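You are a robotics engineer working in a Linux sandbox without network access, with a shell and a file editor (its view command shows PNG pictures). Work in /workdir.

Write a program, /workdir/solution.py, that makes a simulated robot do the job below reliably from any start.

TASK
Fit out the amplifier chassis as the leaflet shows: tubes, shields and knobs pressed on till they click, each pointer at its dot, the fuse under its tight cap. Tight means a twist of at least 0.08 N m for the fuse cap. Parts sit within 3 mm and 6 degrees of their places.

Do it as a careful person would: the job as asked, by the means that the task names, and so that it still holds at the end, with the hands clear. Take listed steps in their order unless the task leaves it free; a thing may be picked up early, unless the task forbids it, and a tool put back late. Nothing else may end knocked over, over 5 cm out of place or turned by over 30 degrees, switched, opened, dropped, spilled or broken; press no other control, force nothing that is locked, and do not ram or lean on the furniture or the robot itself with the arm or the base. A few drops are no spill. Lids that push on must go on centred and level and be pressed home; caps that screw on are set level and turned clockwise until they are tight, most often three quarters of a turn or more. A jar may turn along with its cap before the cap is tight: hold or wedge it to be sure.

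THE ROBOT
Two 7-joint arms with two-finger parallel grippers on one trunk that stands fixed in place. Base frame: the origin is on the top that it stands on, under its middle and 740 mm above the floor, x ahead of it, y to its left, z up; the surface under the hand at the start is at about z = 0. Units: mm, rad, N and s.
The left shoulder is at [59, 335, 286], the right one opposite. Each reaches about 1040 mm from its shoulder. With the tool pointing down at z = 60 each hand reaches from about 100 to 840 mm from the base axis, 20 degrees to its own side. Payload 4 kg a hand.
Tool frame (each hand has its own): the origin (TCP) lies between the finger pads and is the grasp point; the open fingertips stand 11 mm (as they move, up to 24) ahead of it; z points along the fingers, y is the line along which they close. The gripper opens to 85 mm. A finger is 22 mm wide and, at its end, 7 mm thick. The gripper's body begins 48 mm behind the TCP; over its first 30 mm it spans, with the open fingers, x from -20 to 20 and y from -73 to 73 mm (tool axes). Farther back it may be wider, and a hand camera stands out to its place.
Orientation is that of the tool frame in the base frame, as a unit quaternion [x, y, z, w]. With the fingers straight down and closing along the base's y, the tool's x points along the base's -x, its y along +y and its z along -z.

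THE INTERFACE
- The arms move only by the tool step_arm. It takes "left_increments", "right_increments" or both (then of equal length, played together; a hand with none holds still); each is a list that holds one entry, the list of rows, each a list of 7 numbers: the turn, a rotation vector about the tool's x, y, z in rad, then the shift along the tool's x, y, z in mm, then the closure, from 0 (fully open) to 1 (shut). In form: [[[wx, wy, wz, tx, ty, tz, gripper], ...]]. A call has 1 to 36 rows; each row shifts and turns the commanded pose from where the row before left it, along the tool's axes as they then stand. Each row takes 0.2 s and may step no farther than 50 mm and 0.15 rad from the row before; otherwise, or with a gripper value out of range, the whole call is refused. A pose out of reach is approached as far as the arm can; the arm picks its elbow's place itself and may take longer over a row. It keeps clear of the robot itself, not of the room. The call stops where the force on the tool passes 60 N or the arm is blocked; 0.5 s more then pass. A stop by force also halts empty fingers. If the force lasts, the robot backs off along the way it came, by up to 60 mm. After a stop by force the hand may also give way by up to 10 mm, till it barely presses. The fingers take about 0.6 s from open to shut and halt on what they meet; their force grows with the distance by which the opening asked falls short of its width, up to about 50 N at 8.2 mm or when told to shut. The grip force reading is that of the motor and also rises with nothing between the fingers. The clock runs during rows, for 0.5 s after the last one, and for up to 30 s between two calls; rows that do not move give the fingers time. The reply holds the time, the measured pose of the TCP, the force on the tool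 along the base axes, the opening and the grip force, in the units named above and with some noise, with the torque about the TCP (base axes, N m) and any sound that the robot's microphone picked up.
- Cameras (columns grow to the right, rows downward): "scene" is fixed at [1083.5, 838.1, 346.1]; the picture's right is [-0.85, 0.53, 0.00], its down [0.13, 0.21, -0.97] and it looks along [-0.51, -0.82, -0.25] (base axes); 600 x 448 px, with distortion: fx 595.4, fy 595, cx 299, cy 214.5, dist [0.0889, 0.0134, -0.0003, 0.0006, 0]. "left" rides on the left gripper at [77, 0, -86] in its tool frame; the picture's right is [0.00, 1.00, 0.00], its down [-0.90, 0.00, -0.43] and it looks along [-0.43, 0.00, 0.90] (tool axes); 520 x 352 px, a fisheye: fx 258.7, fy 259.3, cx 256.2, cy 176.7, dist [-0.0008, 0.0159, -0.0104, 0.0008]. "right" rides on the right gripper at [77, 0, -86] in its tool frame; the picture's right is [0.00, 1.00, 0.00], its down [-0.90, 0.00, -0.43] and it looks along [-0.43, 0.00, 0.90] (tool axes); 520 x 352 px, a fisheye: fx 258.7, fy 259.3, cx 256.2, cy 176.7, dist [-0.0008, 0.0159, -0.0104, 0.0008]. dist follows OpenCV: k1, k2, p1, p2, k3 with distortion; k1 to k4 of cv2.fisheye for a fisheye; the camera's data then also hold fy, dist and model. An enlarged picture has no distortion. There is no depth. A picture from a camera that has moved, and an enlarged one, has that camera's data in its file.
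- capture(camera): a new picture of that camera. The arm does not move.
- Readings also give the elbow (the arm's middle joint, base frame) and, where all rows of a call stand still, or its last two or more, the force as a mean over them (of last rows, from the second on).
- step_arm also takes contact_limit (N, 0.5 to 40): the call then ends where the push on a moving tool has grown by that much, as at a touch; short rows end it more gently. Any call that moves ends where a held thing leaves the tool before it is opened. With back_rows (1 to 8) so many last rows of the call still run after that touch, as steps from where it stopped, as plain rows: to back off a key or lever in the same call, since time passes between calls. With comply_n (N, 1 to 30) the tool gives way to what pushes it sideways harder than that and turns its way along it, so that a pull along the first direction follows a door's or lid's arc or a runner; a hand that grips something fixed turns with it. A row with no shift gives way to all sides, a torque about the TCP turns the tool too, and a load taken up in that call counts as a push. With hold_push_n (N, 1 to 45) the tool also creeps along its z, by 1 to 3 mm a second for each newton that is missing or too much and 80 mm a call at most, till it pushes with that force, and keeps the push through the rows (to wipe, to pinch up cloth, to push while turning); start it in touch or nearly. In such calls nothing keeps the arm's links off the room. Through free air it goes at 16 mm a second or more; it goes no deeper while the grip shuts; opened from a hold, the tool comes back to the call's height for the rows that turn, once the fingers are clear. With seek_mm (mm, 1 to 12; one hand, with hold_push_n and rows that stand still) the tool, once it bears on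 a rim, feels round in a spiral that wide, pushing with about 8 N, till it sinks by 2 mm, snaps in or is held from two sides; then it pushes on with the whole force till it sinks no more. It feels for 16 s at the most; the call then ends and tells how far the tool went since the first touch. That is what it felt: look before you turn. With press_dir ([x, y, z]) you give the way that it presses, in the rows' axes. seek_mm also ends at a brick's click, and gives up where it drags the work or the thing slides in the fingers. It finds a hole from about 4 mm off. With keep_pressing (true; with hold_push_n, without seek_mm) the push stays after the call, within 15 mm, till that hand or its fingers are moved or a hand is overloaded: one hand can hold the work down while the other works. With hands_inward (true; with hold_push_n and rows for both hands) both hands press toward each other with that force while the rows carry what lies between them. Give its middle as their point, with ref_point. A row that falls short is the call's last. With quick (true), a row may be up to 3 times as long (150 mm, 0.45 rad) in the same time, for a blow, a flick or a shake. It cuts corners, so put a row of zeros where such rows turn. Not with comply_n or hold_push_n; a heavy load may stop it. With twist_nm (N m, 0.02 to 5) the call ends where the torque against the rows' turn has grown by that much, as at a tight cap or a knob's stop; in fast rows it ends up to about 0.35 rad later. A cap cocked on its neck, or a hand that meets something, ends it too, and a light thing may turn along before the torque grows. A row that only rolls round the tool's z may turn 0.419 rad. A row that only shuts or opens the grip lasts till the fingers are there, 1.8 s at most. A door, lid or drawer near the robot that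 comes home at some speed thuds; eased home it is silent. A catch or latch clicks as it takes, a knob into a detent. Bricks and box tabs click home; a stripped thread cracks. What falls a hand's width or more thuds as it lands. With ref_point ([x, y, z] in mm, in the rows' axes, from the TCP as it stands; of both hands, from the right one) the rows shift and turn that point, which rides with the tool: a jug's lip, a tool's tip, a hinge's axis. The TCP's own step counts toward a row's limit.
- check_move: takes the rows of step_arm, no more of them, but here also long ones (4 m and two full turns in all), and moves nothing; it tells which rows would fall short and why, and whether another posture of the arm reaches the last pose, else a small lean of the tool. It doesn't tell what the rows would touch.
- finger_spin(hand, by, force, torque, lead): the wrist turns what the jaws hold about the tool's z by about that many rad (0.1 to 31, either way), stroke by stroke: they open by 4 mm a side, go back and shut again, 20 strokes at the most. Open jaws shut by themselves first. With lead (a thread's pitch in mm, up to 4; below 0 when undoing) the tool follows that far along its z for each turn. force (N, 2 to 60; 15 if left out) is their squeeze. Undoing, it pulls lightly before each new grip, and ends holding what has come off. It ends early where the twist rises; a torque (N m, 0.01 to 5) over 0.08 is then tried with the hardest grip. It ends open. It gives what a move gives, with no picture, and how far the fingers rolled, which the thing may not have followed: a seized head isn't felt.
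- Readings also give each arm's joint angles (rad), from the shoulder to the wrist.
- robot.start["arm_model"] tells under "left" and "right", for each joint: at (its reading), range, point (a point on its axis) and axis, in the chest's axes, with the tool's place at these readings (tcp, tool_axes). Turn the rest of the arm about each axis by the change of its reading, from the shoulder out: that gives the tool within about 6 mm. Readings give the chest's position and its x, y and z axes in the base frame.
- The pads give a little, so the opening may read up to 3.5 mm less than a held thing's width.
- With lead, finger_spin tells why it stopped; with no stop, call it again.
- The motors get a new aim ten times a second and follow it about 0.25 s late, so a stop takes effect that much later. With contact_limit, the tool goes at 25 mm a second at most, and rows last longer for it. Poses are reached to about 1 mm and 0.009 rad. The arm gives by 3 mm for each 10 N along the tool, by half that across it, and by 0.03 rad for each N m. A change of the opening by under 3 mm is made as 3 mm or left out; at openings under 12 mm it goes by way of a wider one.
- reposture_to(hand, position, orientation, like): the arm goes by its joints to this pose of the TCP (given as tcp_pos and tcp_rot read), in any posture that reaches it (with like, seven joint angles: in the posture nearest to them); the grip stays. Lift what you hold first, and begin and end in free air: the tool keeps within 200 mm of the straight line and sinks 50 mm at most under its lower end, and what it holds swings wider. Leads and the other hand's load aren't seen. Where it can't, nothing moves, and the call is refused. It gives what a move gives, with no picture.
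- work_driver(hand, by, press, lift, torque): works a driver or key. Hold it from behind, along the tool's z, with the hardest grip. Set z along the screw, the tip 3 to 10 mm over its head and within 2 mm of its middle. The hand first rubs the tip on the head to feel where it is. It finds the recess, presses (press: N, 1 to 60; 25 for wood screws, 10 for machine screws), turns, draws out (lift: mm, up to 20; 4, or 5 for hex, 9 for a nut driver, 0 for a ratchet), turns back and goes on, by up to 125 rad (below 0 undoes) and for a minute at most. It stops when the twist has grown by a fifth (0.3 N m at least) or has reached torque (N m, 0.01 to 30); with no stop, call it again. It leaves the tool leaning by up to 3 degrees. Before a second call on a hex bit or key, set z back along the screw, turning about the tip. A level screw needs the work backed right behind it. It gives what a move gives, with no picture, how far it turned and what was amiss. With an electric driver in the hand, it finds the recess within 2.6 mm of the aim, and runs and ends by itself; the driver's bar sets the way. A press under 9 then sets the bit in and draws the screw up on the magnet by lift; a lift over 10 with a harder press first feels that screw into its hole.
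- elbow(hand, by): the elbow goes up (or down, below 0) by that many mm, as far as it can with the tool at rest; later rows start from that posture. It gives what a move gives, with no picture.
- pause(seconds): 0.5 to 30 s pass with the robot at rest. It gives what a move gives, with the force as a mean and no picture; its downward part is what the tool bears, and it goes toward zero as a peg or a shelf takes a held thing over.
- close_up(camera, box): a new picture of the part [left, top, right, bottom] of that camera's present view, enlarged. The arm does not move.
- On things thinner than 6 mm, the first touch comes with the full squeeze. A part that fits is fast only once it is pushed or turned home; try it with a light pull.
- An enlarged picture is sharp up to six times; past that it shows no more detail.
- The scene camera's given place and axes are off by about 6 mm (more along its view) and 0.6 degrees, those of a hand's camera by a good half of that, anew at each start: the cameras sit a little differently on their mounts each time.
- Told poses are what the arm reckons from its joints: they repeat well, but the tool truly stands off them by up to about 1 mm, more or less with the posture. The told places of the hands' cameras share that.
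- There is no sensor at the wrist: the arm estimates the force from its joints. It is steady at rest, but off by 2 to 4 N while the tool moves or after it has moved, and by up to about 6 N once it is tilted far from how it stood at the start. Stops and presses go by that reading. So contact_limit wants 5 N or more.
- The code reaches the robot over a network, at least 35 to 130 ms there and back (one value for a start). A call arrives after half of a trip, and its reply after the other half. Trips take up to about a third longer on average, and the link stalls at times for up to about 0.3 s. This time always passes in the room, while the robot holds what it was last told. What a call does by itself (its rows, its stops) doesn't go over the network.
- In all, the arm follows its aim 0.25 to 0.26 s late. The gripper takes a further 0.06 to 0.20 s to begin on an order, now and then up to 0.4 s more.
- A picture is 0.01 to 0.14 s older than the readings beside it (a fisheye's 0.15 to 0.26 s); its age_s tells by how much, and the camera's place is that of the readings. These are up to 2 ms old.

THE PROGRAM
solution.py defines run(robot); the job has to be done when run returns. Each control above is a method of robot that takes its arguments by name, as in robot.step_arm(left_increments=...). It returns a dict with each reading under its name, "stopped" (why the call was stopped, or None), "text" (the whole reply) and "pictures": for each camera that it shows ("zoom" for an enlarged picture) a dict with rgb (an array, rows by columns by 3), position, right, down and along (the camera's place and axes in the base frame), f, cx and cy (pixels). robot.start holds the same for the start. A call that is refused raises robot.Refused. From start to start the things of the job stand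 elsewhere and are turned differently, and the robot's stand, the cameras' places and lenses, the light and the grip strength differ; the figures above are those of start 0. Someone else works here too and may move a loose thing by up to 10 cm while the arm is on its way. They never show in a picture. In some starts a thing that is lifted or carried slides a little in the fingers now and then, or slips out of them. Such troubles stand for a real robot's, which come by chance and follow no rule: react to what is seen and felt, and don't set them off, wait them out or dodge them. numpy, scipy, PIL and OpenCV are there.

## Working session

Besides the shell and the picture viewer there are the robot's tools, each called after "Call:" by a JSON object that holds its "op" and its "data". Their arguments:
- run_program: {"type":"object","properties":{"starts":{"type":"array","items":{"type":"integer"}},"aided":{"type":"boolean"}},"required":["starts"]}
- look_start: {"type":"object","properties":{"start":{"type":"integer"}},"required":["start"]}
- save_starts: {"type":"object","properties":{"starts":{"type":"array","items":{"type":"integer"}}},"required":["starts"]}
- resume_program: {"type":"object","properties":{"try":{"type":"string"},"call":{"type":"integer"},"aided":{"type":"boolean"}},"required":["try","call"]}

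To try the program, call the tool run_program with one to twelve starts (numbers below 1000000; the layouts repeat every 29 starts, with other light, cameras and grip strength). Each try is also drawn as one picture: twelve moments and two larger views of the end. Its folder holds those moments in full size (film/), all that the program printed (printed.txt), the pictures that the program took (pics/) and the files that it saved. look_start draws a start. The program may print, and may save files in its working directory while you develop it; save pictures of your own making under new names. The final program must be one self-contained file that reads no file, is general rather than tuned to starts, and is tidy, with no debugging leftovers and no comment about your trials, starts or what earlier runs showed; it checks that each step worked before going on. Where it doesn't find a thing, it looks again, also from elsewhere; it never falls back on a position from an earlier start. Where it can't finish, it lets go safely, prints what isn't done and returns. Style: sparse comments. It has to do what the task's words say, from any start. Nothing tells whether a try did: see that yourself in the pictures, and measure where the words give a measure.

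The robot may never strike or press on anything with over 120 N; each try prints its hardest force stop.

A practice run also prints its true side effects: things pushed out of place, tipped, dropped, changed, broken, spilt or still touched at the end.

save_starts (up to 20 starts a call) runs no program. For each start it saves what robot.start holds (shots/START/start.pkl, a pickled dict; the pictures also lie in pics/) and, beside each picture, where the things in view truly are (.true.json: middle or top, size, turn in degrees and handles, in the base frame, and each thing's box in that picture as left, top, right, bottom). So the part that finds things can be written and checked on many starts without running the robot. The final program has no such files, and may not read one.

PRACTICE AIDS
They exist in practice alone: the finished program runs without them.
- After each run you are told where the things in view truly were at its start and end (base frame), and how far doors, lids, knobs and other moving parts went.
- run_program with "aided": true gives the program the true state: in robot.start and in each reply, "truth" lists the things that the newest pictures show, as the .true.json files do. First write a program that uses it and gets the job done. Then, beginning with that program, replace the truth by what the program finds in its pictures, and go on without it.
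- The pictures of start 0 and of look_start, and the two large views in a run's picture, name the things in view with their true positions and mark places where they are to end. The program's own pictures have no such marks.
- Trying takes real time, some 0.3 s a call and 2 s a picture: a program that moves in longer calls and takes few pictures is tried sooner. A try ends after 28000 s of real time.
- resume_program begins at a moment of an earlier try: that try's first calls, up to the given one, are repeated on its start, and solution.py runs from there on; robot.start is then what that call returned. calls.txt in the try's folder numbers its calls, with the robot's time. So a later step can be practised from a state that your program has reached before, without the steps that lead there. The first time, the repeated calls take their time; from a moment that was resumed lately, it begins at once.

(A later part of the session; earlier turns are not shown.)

```bash
cd /workdir && ls -la && wc -l src/*.py dev/*.py && cat build.py
```

```text
total 132
drwxr-xr-x  9 agent agent  4096 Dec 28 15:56 .
drwxr-xr-x 22 root  root   4096 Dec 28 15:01 ..
-rw-r--r--  1 agent agent   262 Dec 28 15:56 build.py
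-rw-r--r--  1 agent agent 27106 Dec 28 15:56 core.py
drwxr-xr-x  2 agent agent  4096 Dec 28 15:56 dev
-rw-r--r--  1 agent agent  3866 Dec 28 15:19 fitch.py
-rw-r--r--  1 agent agent   998 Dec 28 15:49 kin.py
-rw-r--r--  1 agent agent  6120 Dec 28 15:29 lib0.py
-rw-r--r--  1 agent agent   766 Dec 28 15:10 mont.py
-rw-r--r--  1 agent agent  1554 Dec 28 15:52 ortho.py
drwxr-xr-x  2 agent agent  4096 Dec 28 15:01 pics
drwxr-xr-x 12 agent agent  4096 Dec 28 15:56 runs
drwxr-xr-x 31 agent agent  4096 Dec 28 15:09 shots
-rw-r--r--  1 agent agent 29951 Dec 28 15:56 solution.py
drwxr-xr-x  2 agent agent  4096 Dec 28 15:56 src
drwxr-xr-x  3 agent agent  4096 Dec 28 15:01 start0
-rw-r--r--  1 agent agent   758 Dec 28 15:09 tab.py
drwxr-xr-x  2 agent agent  4096 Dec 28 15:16 v
  130 src/10_geometry.py
  228 src/20_arm.py
  132 src/30_view.py
  113 src/40_chassis.py
   21 dev/hooks.py
   29 dev/survey.py
  653 total
import glob,sys
src=''.join(open(f).read() for f in sorted(glob.glob('/workdir/src/*.py')))
open('/workdir/core.py','w').write(src)
for f in sys.argv[1:]: src+='\n\n'+open('/workdir/dev/'+f+'.py').read()
open('/workdir/solution.py','w').write(src.rstrip()+'\n')
```

```bash
cd /workdir && cat src/10_geometry.py src/20_arm.py
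```

```text
"""Fits out the tube amplifier chassis. Lengths in mm, angles in degrees unless named rad."""
import itertools
from dataclasses import dataclass, replace

import cv2
import numpy as np
from scipy import ndimage
from scipy.optimize import least_squares
from scipy.spatial.transform import Rotation

UP = np.array([0., 0., 1.])


class Trouble(Exception):
    """A step did not work out."""


# ---------------------------------------------------------------- geometry

def vec(*values):
    return np.array(values, float)


def norm(v):
    return np.linalg.norm(v, axis=-1)


def unit(v):
    return v / np.maximum(norm(v), 1e-9)[..., None]


def wrap(angle, period=360):
    return (angle + period / 2) % period - period / 2


def turn(axis, angle):
    return Rotation.from_rotvec(np.radians(angle)[..., None] * np.eye(3)['xyz'.index(axis)]).as_matrix()


def heading(v):
    return np.degrees(np.arctan2(v[..., 1], v[..., 0]))


def toward(angle):
    return turn('z', angle)[..., 0]


def lean(azimuth, tilt):
    """Tool axes: fingers down, leaning toward the azimuth; the camera is on top for tilt > 0."""
    return turn('z', azimuth) @ turn('y', -np.asarray(tilt)) @ np.diag([1., -1., -1.])


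def grid(*axes):
    return np.stack(np.meshgrid(*axes, indexing='ij'), -1).reshape(-1, len(axes)).astype(float)


@dataclass
class Pose:
    """One frame, or a stack of them."""
    p: np.ndarray
    R: np.ndarray

    def __matmul__(self, other):
        return Pose(self.p + (self.R @ other.p[..., None])[..., 0], self.R @ other.R)

    def __getitem__(self, index):
        return Pose(self.p[index], self.R[index])

    def __add__(self, shift):
        return Pose(self.p + shift, self.R)

    def inverse(self):
        back = np.swapaxes(self.R, -1, -2)
        return Pose(-(back @ self.p[..., None])[..., 0], back)

    def apply(self, points):
        return points @ np.swapaxes(self.R, -1, -2) + self.p[..., None, :]

    def at(self, x, y, z):
        return self.p + self.R @ vec(x, y, z)

    @property
    def z(self):
        return self.R[..., 2]

    @property
    def yaw(self):
        return heading(self.R[..., 0])


def placed(x, y, yaw=0., z=0.):
    return Pose(vec(x, y, z), turn('z', yaw))


class Box:
    def __init__(self, frame, xs, ys, zs):
        low, high = np.sort(vec(xs, ys, zs)).T
        self.frame = Pose(frame.at(*(low + high) / 2), frame.R)
        self.half = (high - low) / 2

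    def outside(self, local):
        return np.abs(local) - self.half

    def distance(self, points):
        d = self.outside((points - self.frame.p) @ self.frame.R)
        return norm(np.maximum(d, 0)) + np.minimum(d.max(-1), 0)

    def corners(self):
        return self.frame.apply(grid(*[(-h, h) for h in self.half]))


class Rod(Box):
    def __init__(self, frame, radius, zs):
        super().__init__(frame, (-radius, radius), (-radius, radius), zs)

    def outside(self, local):
        return np.stack([norm(local[..., :2]), np.abs(local[..., 2])], -1) - self.half[1:]


def clearance(centres, radii, solids, cap=25.):
    """Least distance, up to cap, of each set of balls (..., M, 3) from the solids and the bench."""
    least = np.minimum(centres[..., 2] - radii, cap)
    for solid in solids:
        near = norm(centres - solid.frame.p) - radii < norm(solid.half) + cap
        if near.any():
            gaps = solid.distance(centres[near]) - np.broadcast_to(radii, near.shape)[near]
            least[near] = np.minimum(least[near], gaps)
    return least.min(-1)


# ---------------------------------------------------------------- arms

UPPER_ARM, FOREARM, HAND_LENGTH, REACH = 421., 314.4, 309.5, 725.
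OPEN = 85.


def fingertip(gap):
    """How far the fingertips stand ahead of the TCP."""
    return np.sqrt(57.5 ** 2 - (gap / 2 - 5.7) ** 2) - 33


def hand_balls(gap):
    """Centres and radii of balls that cover the hand, in tool axes."""
    h, tip = gap / 2, fingertip(gap)
    finger = [(x, h + 3.5, tip - z, 3.5) for x in (-8.3, 0, 8.3) for z in (2.7, 10, 18, 26, 34)]
    finger += [(x, h + 9, tip - z, 4.5) for x in (-4, 4) for z in (10, 20, 30)]
    finger += [(x, h + y, tip - z, 9) for x in (-10, 10) for y, z in ((8, 45), (23, 50))]
    for a in (1 / 3, 2 / 3, 1):
        finger += [(x, (1 - a) * (h + 23) + a * (50 + 0.3 * h), (1 - a) * (tip - 50) - a * (58 + 0.6 * h), 12)
                   for x in (-7, 7)]
        finger += [(x, (1 - a) * (h + 8) + a * 15, (1 - a) * (tip - 45) - a * 75, 11) for x in (-11, 11)]
    finger += [(0, 20, -85, 26), (60, 30, -155, 26)]
    balls = finger + [(x, -y, z, r) for x, y, z, r in finger]
    balls += [(0, 0, -66, 20), (82, 0, -97, 23), (52, 0, -114, 12), (60, 0, -155, 26)]
    balls += [(x, 0, -112, 30) for x in (-14, 14)] + [(0, 0, -z, 46) for z in (135, 170, 205, 240)]
    balls += [(0, 0, -275, 55), (0, 0, -HAND_LENGTH, 65)]
    balls = np.array(balls)
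    return balls[:, :3], balls[:, 3]


class Arm:
    def __init__(self, rig, side):
        self.rig, self.side = rig, side
        start = rig.robot.start
        model, chest = start['arm_model'][side], vec(*start['chest position'])
        self.zero, self.limits = vec(*model['at']), np.abs(model['range'])[:, 1]
        self.points, self.axes = model['point'] + chest, unit(np.array(model['axis']))
        self.tool = Pose(model['tcp'] + chest, Rotation.from_matrix(np.transpose(model['tool_axes'])).as_matrix())
        self.shoulder = vec(*self.points[0, :2], self.points[1, 2])
        self.aim, self.opening = self.pose, OPEN
        self.fisheye = start['pictures'][side]
        self.mount = self.pose.inverse() @ told_pose(self.fisheye)
        self.mount_error = np.zeros(6)

    def reading(self, name):
        return np.array(self.rig.reply[f'{self.side}_{name}'], float)

    @property
    def pose(self):
        return Pose(self.reading('tcp_pos'), Rotation.from_quat(self.reading('tcp_rot')).as_matrix())

    @property
    def camera(self):
        return self.mount @ nudge(self.mount_error)

    def azimuth(self, point):
        return heading(point - self.shoulder)

    def forward(self, q):
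        """Tool pose, joint points and joint axes at the joint angles q (..., 7) in rad."""
        frame, points, axes = Pose(np.zeros(3), np.eye(3)), [], []
        for point, axis, angle in zip(self.points, self.axes, np.moveaxis(q - self.zero, -1, 0)):
            R = Rotation.from_rotvec(angle[..., None] * axis).as_matrix()
            frame = frame @ Pose(point - R @ point, R)
            points.append(frame.at(*point))
            axes.append(frame.R @ axis)
        return frame @ self.tool, np.stack(points, -2), np.stack(axes, -2)

    def outline(self, tool):
        """Wrist, raised elbow and spare reach for tool poses."""
        wrist = tool.p - HAND_LENGTH * tool.z
        span, along = norm(wrist - self.shoulder), unit(wrist - self.shoulder)
        cos = np.clip((UPPER_ARM ** 2 + span ** 2 - FOREARM ** 2) / (2 * UPPER_ARM * span), -1, 1)[..., None]
        elbow = self.shoulder + UPPER_ARM * (cos * along + np.sqrt(1 - cos ** 2) * unit(UP - along * along[..., 2:]))
        bend = np.arccos(np.clip((unit(wrist - elbow) * tool.z).sum(-1), -1, 1))
        return wrist, elbow, np.minimum(np.minimum(REACH - span, span - 320), 300 * (self.limits[5] - 0.12 - bend))

    def solve(self, tool, spare=0.35):
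        """Joint angles for a tool pose with the elbow high and the wrist off its stops, or None."""
        wrist, elbow, slack = self.outline(tool)
        if slack < 0:
            return None
        upper, along = unit(elbow - self.shoulder), unit(wrist - self.shoulder)
        q = np.zeros(7)
        q[0] = np.radians(self.azimuth(wrist)) * self.axes[0, 2]
        q[1] = np.arctan2(upper @ toward(self.azimuth(wrist)), upper[2])
        q[3] = max(np.arccos(np.clip(upper @ unit(wrist - elbow), -1, 1)), 0.3)
        straight, _, axes = self.forward(q)
        F = np.c_[np.cross(axes[5], axes[4]), axes[5], axes[4]]
        M = F.T @ tool.R @ straight.R.T @ F
        sign = 1 if M[0, 2] > -0.2 * abs(M[1, 2]) else -1
        q[4:] = (np.arctan2(sign * M[1, 2], sign * M[0, 2]), sign * np.arccos(np.clip(M[2, 2], -1, 1)),
                 np.arctan2(sign * M[2, 1], -sign * M[2, 0]) * np.sign(axes[6] @ axes[4]))
        for swivel in (0, 20, -20, 35, -35):
            normal = Rotation.from_rotvec(np.radians(swivel) * along).apply(unit(np.cross(UP, along)))
            found = self.converge(q, tool, normal)
            if found is not None and (self.limits - np.abs(found) > [0.2, 0.1, 0.2, 0.1, 0.3, 0.1, spare]).all() \
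                    and abs(found[5]) > 0.25 and found[3] > 0.2:
                return found
        return None

    def converge(self, q, tool, normal):
        for _ in range(25):
            now, points, axes = self.forward(q)
            error = np.r_[(tool.p - now.p) / 300, Rotation.from_matrix(tool.R @ now.R.T).as_rotvec(),
                          (points[1] - points[3]) @ normal / 300]
            if norm(error) < 1e-3:
                return wrap(q, 2 * np.pi)
            J = np.r_[np.cross(axes, now.p - points).T / 300, axes.T,
                      [np.cross(axes, points[3] - points) @ normal / 300 * (np.arange(7) < 3)]]
            step = np.linalg.solve(J.T @ J + 1e-5 * np.eye(7), J.T @ error)
            q = q + step / max(1, np.abs(step).max() / 0.4)
        return None

    def room(self, tool, gap, solids, load=None, joints=None):
        """Clearance of hand, forearm and load (balls in tool axes) at the tool poses."""
        centres, radii = hand_balls(gap)
        if load is not None:
            centres, radii = np.r_[centres, load[0]], np.r_[radii, load[1]]
        wrist, elbow = joints or self.outline(tool)[:2]
        forearm = wrist[..., None, :] + np.linspace(0.15, 1, 7)[:, None] * (elbow - wrist)[..., None, :]
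        return clearance(np.concatenate([tool.apply(centres), forearm], -2), np.r_[radii, [65] * 7], solids)

    def follow(self, poses, still=0, **options):
        """Sends the aim through the poses; True if it got to the end."""
        rows, closure = [], float(np.clip(1 - self.opening / OPEN, 0, 1))
        for pose in poses:
            step = self.aim.inverse() @ pose
            rows.append([*Rotation.from_matrix(step.R).as_rotvec().tolist(), *step.p.tolist(), closure])
            self.aim = pose
        rows += [[0.] * 6 + [closure]] * still
        for first in range(0, len(rows), 36):
            reply = self.rig.call('step_arm', **{f'{self.side}_increments': [rows[first:first + 36]]}, **options)
            if reply['stopped'] or 'as far as the arm can' in reply['text']:
                self.aim = self.pose
                return False
        return True

    def move(self, goal, step=20., still=0, **options):
        start = self.aim
        swing = Rotation.from_matrix(start.R.T @ goal.R).as_rotvec()
        count = int(max(norm(goal.p - start.p) / step, norm(swing) / 0.12)) + 1
        return self.follow([Pose(start.p + a * (goal.p - start.p), start.R @ Rotation.from_rotvec(a * swing).as_matrix())
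                            for a in np.arange(1, count + 1) / count], still, **options)

    def grip(self, gap):
        self.opening = gap
        self.follow([], still=1)
        return float(self.reading('finger_gap'))

    def swing_is_clear(self, a, b, solids, load):
        q = np.linspace(a, b, int(np.abs(b - a).max() / 0.03) + 3)
        tool, points, _ = self.forward(q)
        room = self.room(tool, float(self.reading('finger_gap')), solids, load, (points[:, 5], points[:, 3]))
        away = np.minimum(np.abs(q - a).max(1), np.abs(q - b).max(1))
        return (room >= np.minimum(min(room[0], room[-1]) - 2 + 60 * away, 18)).all()

    def raised(self, tool, height):
        """Joint angles at about that height over the pose, drawn in as far as the reach demands."""
        inward = -toward(self.azimuth(tool.p))
        for back in range(0, 300, 30):
            q = self.solve(tool + max(height - tool.p[2], 0) * UP + back * inward)
            if q is not None:
                return q
        return None

    def travel(self, goal, solids, load=None):
        """Goes by the joints to the goal, over whatever is in the way."""
        start, end = self.reading('joint angles'), self.solve(goal)
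        if end is None:
            raise Trouble('a pose is out of reach')
        for height in (0, 160, 220, 280, 350, 430):
            a, b = (self.raised(tool, height) if tool.p[2] < height else None for tool in (self.pose, goal))
            for via in ([a], [b], [a, b]):
                path = [start] + [q for q in via if q is not None] + [end]
                if all(self.swing_is_clear(*leg, solids, load) for leg in zip(path, path[1:])):
                    for leg in zip(path, path[1:]):
                        self.swing(*leg, goal if leg[1] is end else None)
                    return
        raise Trouble('no free way for the arm')

    def swing(self, a, b, goal=None):
        way = self.forward(np.linspace(a, b, 21))[0]
        bulge = norm(way.p - np.linspace(way.p[0], way.p[-1], 21)).max()
        if bulge > 150 or way.p[:, 2].min() < way.p[[0, -1], 2].min() - 35:
            self.swing(a, (a + b) / 2)
            self.swing((a + b) / 2, b, goal)
            return
        goal = goal or way[-1]
        reply = self.rig.call('reposture_to', hand=self.side, position=goal.p.tolist(),
                              orientation=Rotation.from_matrix(goal.R).as_quat().tolist(), like=b.tolist())
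        if reply['stopped'] or norm(self.pose.p - goal.p) > 5:
            self.aim = self.pose
            raise Trouble('the arm was held up on its way')
        self.aim = goal

    def look(self, centre=None, radius=None):
        """A picture from this hand: all of it, or enlarged to a ball round the centre."""
        if centre is None:
            return View(self.rig.call('capture', camera=self.side)['pictures'][self.side], self)
        eye = self.pose @ self.camera
        rim = centre + radius * vec((1, 0, 0), (-1, 0, 0), (0, 1, 0), (0, -1, 0)) @ eye.R.T
        pixels = project(self.fisheye, eye, rim)
        size = self.fisheye['rgb'].shape[1::-1]
        low = np.clip(pixels.min(0), 0, np.subtract(size, 40))
        box = np.r_[low, np.clip(pixels.max(0), low + 40, size)]
        return View(self.rig.call('close_up', camera=self.side, box=box.round().astype(int).tolist())['pictures']['zoom'],
                    self)


class Rig:
    """The robot, its latest readings and what it has heard."""

    def __init__(self, robot):
        self.robot, self.reply, self.sounds = robot, robot.start, []
        self.arms = [Arm(self, 'left'), Arm(self, 'right')]

    def call(self, name, **arguments):
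        try:
            reply = getattr(self.robot, name)(**arguments)
        except self.robot.Refused as refusal:
            raise Trouble(f'{name} was refused: {refusal}') from None
        if 'left_tcp_pos' in reply:
            self.reply = reply
        self.sounds += [line for line in reply['text'].splitlines() if line.startswith('heard')]
        return reply
```

```bash
cd /workdir && cat src/30_view.py src/40_chassis.py dev/hooks.py dev/survey.py
```

```text
# ---------------------------------------------------------------- pictures

def told_pose(picture):
    R = np.c_[picture['right'], picture['down'], picture['along']]
    return Pose(vec(*picture['position']), Rotation.from_matrix(R).as_matrix())


def nudge(error):
    """A small displacement: three shifts, then three turns in degrees."""
    return Pose(error[:3], Rotation.from_rotvec(np.radians(error[3:])).as_matrix())


def project(lens, eye, points):
    local = (points - eye.p) @ eye.R
    flat, depth = local[..., :2], local[..., 2:]
    if lens.get('model') == 'fisheye':
        angle = np.arctan2(norm(flat)[..., None], depth)
        flat = unit(flat) * angle * np.polyval([*lens['dist'][::-1], 1], np.minimum(angle, 1.3) ** 2)
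    else:
        flat = flat / np.maximum(depth, 1)
    return flat * [lens['f'], lens.get('fy', lens['f'])] + [lens['cx'], lens['cy']]


def sample(image, pixels):
    pixels = np.clip(pixels, -1e4, 1e4).astype(np.float32)
    return cv2.remap(image, pixels[..., 0], pixels[..., 1], cv2.INTER_LINEAR, borderMode=cv2.BORDER_REPLICATE)


class View:
    def __init__(self, picture, arm):
        self.lens, self.arm, self.told = picture, arm, told_pose(picture)
        self.image = cv2.GaussianBlur(picture['rgb'].astype(np.float32), (0, 0), 0.6)
        self.free = np.ones(self.image.shape[:2], np.uint8)
        self.free[[0, 1, -2, -1]] = self.free[:, [0, 1, -2, -1]] = 0
        self.mask_fingers(float(arm.reading('finger_gap')))

    @property
    def eye(self):
        return self.told @ nudge(self.arm.mount_error)

    @property
    def tool(self):
        return self.told @ self.arm.mount.inverse()

    def project(self, points):
        return project(self.lens, self.eye, points)

    def mask_fingers(self, gap):
        h, tip, slack = gap / 2, fingertip(gap), 1 if self.arm.mount_error.any() else 6
        blocks = [(11, h, h + 8, tip, tip - 38), (8, h, h + 14, tip - 5, tip - 38), (20, h - 2, h + 36, tip - 36, -75),
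                  (20, 0, h, -47, -75)]
        for (x, near, far, front, back), side in itertools.product(blocks, (-1, 1)):
            corners = grid(np.linspace(-x - slack, x + slack, 3), side * np.linspace(near - slack, far + slack, 3),
                           np.linspace(back, front + slack, 3))
            outline = cv2.convexHull(self.project(self.tool.apply(corners)).round().astype(np.int32))
            cv2.fillConvexPoly(self.free, outline, 0)

    def shows(self, points, solids=()):
        """Which points are in the picture with nothing in front of them."""
        pixels = self.project(points).round().astype(int)
        rows, columns = self.free.shape
        seen = self.free[pixels[..., 1].clip(0, rows - 1), pixels[..., 0].clip(0, columns - 1)] > 0
        for solid in solids:
            eye = (self.eye.p - solid.frame.p) @ solid.frame.R
            ray = (points - self.eye.p) @ solid.frame.R + 1e-9
            a, b = (-solid.half - eye) / ray, (solid.half - eye) / ray
            enter, leave = np.minimum(a, b).max(-1), np.maximum(a, b).min(-1)
            seen &= (enter > leave) | (enter > 0.999) | (leave < 0)
        return seen

    def find_edges(self, points, outward, tangents, tints, reach):
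        """Looks across model edges for the strongest step; a tint is the colour step outward, or zero for any.

        Returns the strengths, the pixels found and the picture's directions across the edges.
        """
        pixels = self.project(points)
        along = unit(self.project(points + 0.1 * tangents) - pixels)
        across = along[:, ::-1] * [1, -1]
        across *= np.sign(((self.project(points + 0.1 * outward) - pixels) * across).sum(1) + 1e-12)[:, None]
        span = np.maximum(reach * self.lens['f'] / norm(points - self.eye.p), 2)
        count = 2 * int(min(span.max(), 30)) + 5
        offsets = span[:, None] * np.linspace(-1, 1, count)
        line = pixels[:, None] + offsets[..., None] * across[:, None]
        profile = sum(sample(self.image, line + shift * along[:, None]) for shift in (-1, 0, 1)) / 3
        pitch = offsets[:, 1] - offsets[:, 0]
        step = np.gradient(profile, axis=1) / (pitch[:, None, None] * (profile.mean((1, 2), keepdims=True) + 25))
        strength = np.where(tints.any(1)[:, None], np.einsum('nkc,nc->nk', step, unit(tints)), norm(step))
        best, rows = strength[:, 1:-1].argmax(1) + 1, np.arange(len(points))
        before, peak, after = (strength[rows, best + k] for k in (-1, 0, 1))
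        fine = np.clip(0.5 * (after - before) / np.maximum(2 * peak - before - after, 1e-6), -1, 1)
        found = pixels + (offsets[rows, best] + fine * pitch)[:, None] * across
        return np.where(peak >= np.maximum(before, after), peak, 0), found, across


class Sheet:
    """A level raster over the bench: rows run along x, columns along y."""

    def __init__(self, xs, ys, pitch):
        self.pitch, self.origin = pitch, vec(xs[0], ys[0])
        self.xy = np.stack(np.meshgrid(np.arange(*xs, pitch), np.arange(*ys, pitch), indexing='ij'), -1)

    def points(self, z):
        return np.dstack([self.xy, np.full(self.xy.shape[:2], z)])

    def render(self, view, z):
        return sample(view.image, view.project(self.points(z)))


def opponents(rgb):
    """Log brightness, red against green, blue against yellow."""
    r, g, b = np.moveaxis(np.log(np.asarray(rgb, np.float32) + 12), -1, 0)
    return np.stack([(r + g + b) / 3, r - g, b - (r + g) / 2], -1)


def best_match(image, draw, radius, sheet, yaws):
    """Score and pose of the best match of a pattern; draw(x, y) gives its channels and where it counts."""
    steps = np.arange(-int(radius / sheet.pitch), int(radius / sheet.pitch) + 1) * sheet.pitch
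    x, y = np.meshgrid(steps, steps, indexing='ij')
    border = len(steps) // 2
    image = cv2.copyMakeBorder(image.astype(np.float32), *[border] * 4, cv2.BORDER_REPLICATE)
    best = (-1, None)
    for yaw in yaws:
        c, s, _ = toward(yaw)
        pattern, mask = draw(c * x + s * y, c * y - s * x)
        score = cv2.matchTemplate(image, pattern.astype(np.float32), cv2.TM_CCOEFF_NORMED, mask=mask.astype(np.uint8))
        score[~(np.abs(score) <= 1)] = -1
        cell = np.unravel_index(score.argmax(), score.shape)
        if score[cell] > best[0]:
            best = (score[cell], placed(*sheet.xy[cell], yaw))
    return best


# ---------------------------------------------------------------- the chassis
# Its frame: origin on the bench under the middle of the row of small sockets, x toward the knobs.

DECK = 54.
OCTALS = [(-58, -60), (-58, 0), (-58, 60)]
NOVALS = [(0, -30), (0, 30), (0, 90)]
SHAFTS = [(56, -90), (56, -30), (56, 30), (56, 90)]
DOTS = [(32.5, y) for _, y in SHAFTS]
HOLDER = (10, -125)
BRIGHTER, DARKER, REDDER = (1, 1, 1), (-1, -1, -1), (1, -0.5, -0.5)


def chassis_solids(frame):
    solids = [Box(frame, (-96, 95), (-180, 180), (0, DECK))]
    for side in (-1, 1):
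        solids += [Box(frame, (-70, -42), (95 * side, 168 * side), (0, 115)),
                   Box(frame, (-86, -24), (104 * side, 155 * side), (0, 111))]
    for places, radius, top in ((OCTALS, 18, 66), (NOVALS, 11.5, 63.5), (SHAFTS, 3.2, 70.5), ([HOLDER], 11, 75)):
        solids += [Rod(frame @ placed(*place), radius, (DECK - 1, top)) for place in places]
    return solids


def draw_chassis(x, y):
    rgb = np.full(x.shape + (3,), (120, 120, 90))
    rgb[(np.abs(x) < 95) & (np.abs(y) < 180)] = (165, 140, 105)
    rgb[(np.abs(x - 57) < 31) & (np.abs(y) < 174)] = (85, 90, 80)
    rgb[(np.abs(x + 56) < 28) & (np.abs(np.abs(y) - 132) < 34)] = (60, 48, 38)
    dark = (50, 38, 28)
    for places, radius, colour in ((OCTALS, 18, (220, 195, 150)), (OCTALS, 10, dark), (NOVALS, 11.5, (150, 85, 42)),
                                   (NOVALS, 6.5, dark), (SHAFTS[:1], 17.5, (190, 60, 40)), (SHAFTS[1:3], 17.5, (75, 60, 48)),
                                   (SHAFTS[3:], 17.5, (220, 180, 115)), ([HOLDER], 11, dark)):
        for a, b in places:
            rgb[np.hypot(x - a, y - b) < radius] = colour
    return cv2.GaussianBlur(opponents(rgb) * [1, 2, 2], (0, 0), 0.8), (np.abs(x) < 102) & (np.abs(y) < 186)


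def spot_chassis(view):
    sheet = Sheet((400, 900), (view.eye.p[1] - 520, view.eye.p[1] + 520), 5)
    score, rough = best_match(opponents(sheet.render(view, DECK + 4)) * [1, 2, 2], draw_chassis, 215, sheet,
                              range(0, 360, 8))
    sheet = Sheet(rough.p[0] + vec(-230, 230), rough.p[1] + vec(-230, 230), 2.5)
    return best_match(opponents(sheet.render(view, DECK + 4)) * [1, 2, 2], draw_chassis, 215, sheet,
                      rough.yaw + np.arange(-6, 6.1, 1.5))


def chassis_edges():
    """Points, outward directions and colour steps of the deck's edges, in the chassis frame."""
    edges = []
    for places, radius, z, tint in ((DOTS, 3.5, DECK, DARKER), (SHAFTS[:1], 17.5, DECK, np.negative(REDDER)),
                                    (SHAFTS[1:3], 17.5, DECK, (0, 1, 1)), (SHAFTS[3:], 17.5, DECK, DARKER),
                                    (OCTALS, 10, 65.6, BRIGHTER), (NOVALS, 6.65, 63.4, (1, 0.4, 0.1))):
        ways = toward(np.arange(0, 360, 15 if radius > 5 else 22.5))
        edges += [(vec(*place, z) + radius * way, way, tint) for place in places for way in ways]
    for side in (-1, 1):
        edges += [((57 + side * 30.93, y, DECK), (side, 0, 0), BRIGHTER) for y in np.linspace(-168, 168, 36)]
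        edges += [((x, side * 173.8, DECK), (0, side, 0), BRIGHTER) for x in np.linspace(31, 83, 8)]
    return [np.array(column, float) for column in zip(*edges)]


def match_chassis(view, frame, reach, solids):
    """Deck points whose edges were found, those pixels and the directions across them."""
    local, outward, tints = chassis_edges()
    points, outward = frame.apply(local), outward @ frame.R.T
    strength, pixels, across = view.find_edges(points, outward, np.cross(UP, outward), tints, reach)
    seen = view.shows(points + UP, solids)
    good = seen & (strength > 0.035)
    return local[good], pixels[good], across[good], seen.sum()


def fit_chassis(view, frame, solids=(), reaches=(4, 2.5, 1.2, 0.8)):
    """The chassis frame as this view shows it, and the share of its visible edges that agree."""
    for reach in reaches:
        local, pixels, across, seen = match_chassis(view, frame, reach, solids)
        if len(local) < 30:
            return frame, 0.
        scale = norm(frame.apply(local) - view.eye.p) / view.lens['f']

        def moved(v):
            return frame @ placed(v[0], v[1], v[3], v[2])

        def misses(v):
            miss = ((view.project(moved(v).apply(local)) - pixels) * across).sum(1) * scale
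            return np.r_[miss, 0.15 * moved(v).p[2], 0.02 * v]

        fit = least_squares(misses, np.zeros(4), loss='cauchy', f_scale=reach / 4)
        frame = moved(fit.x)
    return frame, (np.abs(fit.fun[:-5]) < 0.5).sum() / seen


def calibrate(arm, views, frame, solids):
    """Finds how the hand's camera sits on its mount from views of the chassis; returns the chassis frame."""
    matches = []
    for view in views:
        seen, share = fit_chassis(view, frame, solids, (9, 6, 4, 2.5, 1.2))
        if share > 0.45:
            matches.append((view, *match_chassis(view, seen, 1, solids)[:3]))
    if len(matches) < 3:
        raise Trouble('too few clear views of the chassis')

    def misses(v):
        chassis, shifts = frame @ placed(*v[6:9]), v[9:].reshape(-1, 3)
        terms = [0.3 * v[:3] / 4, 0.3 * v[3:6] / 0.4, 0.3 * shifts.ravel() / 0.4]
        for (view, local, pixels, across), shift in zip(matches, shifts):
            eye = view.told @ nudge(v[:6]) + shift
            miss = ((project(view.lens, eye, chassis.apply(local)) - pixels) * across).sum(1)
            terms.append(0.3 * np.arcsinh(miss / 0.3) / 3)
        return np.concatenate(terms)

    fit = least_squares(misses, np.r_[arm.mount_error, np.zeros(3 + 3 * len(matches))])
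    arm.mount_error = fit.x[:6]
    return frame @ placed(*fit.x[6:9])


import pickle as _pk
_n=[0];_look=Arm.look
def look(self,*a,**k):
    v=_look(self,*a,**k);_n[0]+=1
    import inspect
    tag=inspect.stack()[1].function
    _pk.dump(dict(pic=v.lens,side=self.side,gap=float(self.reading('finger_gap')),err=self.mount_error,mount=(self.mount.p,self.mount.R),tag=tag,truth=self.rig.last_truth,note=getattr(self.rig,'note',None)),open(f'v{_n[0]:03d}.pkl','wb'))
    v.n=_n[0]
    return v
Arm.look=look
_call=Rig.call
def call(self,name,**k):
    r=_call(self,name,**k);self.last_truth=r.get('truth');self.count=getattr(self,'count',0)+1
    extra=[l[:160] for l in r['text'].split('\n') if not l.startswith(('left_','right_','time','chest','taken')) and 'joints allow' not in l and 'times; it' not in l]
    if name in('step_arm','reposture_to','finger_spin'):
        h=k.get('hand') or ('left' if 'left_increments' in k else 'right');a=self.arms[h=='right']
        q=r[h+'_joint angles']
        with open('moves.txt','a') as f: print(self.count,name[:4],h[0],r['time'],r[h+'_tcp_pos'],'e',(a.pose.p-(a.aim.p if name=='step_arm' else k.get('position',a.aim.p))).round(1).tolist(),'F',r[h+'_contact_force'],'Mz',round(float(a.pose.z@r[h+'_moment']),2),'gap',r[h+'_finger_gap'],'q',[round(x,1) for x in q],('dq',round(float(np.abs(np.subtract(q,k['like'])).max()),2)) if 'like' in k else '',extra or '',file=f)
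    if extra: print('  call',self.count,extra)
    return r
Rig.call=call
def vantage(arm,target,dist,solids,opts):
    for az,tilt in opts:
        R=lean(arm.azimuth(target)+az,tilt);tool=Pose(np.zeros(3),R);cam=tool@arm.camera
        tool=tool+(target-dist*cam.z-cam.p)
        if arm.room(tool,OPEN,solids)>15 and arm.solve(tool) is not None:
            return tool
def run(robot):
    rig=Rig(robot);L,Rt=rig.arms
    high=[Box(placed(0,0),(250,1200),(-1200,1200),(0,285))]
    for a in rig.arms: a.move(a.aim+max(0,390-a.aim.p[2])*UP,40)
    Rt.travel(Pose(vec(330,-520,420),lean(-30,10)),high)
    def view(arm,target,dist,opts,radius=None):
        t=vantage(arm,target,dist,high,opts)
        if t is None: print('no vantage',target);return
        arm.travel(t,high);arm.follow([],still=1)
        return arm.look() if radius is None else arm.look(target,radius)
    v=view(L,vec(650,260,0),470,[(10,25)])
    score,C=spot_chassis(v);print('chassis',score,C.p,C.yaw)
    opts=[(0,t) for t in (25,32,40,48,55)]
    v=view(L,C.p,450,opts,260)
    score,C=spot_chassis(v);print('chassis',score,C.p,C.yaw)
    C,share=fit_chassis(v,C,chassis_solids(C)[1:5]);print(C.p,C.yaw,share)
    C.p[2]=0
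    for dx,dy in((60,330),(-130,370)):
        v=view(L,C.p+vec(dx,dy,0),440,opts,270);L.look()
    arm=L if C.p[1]>250 else Rt
    if arm is Rt: L.travel(Pose(vec(330,520,420),lean(30,10)),high)
    for dx,dy in((0,-230),(0,-420)):
        v=view(arm,C.p+vec(dx,dy,0),450,opts,270);arm.look()
```

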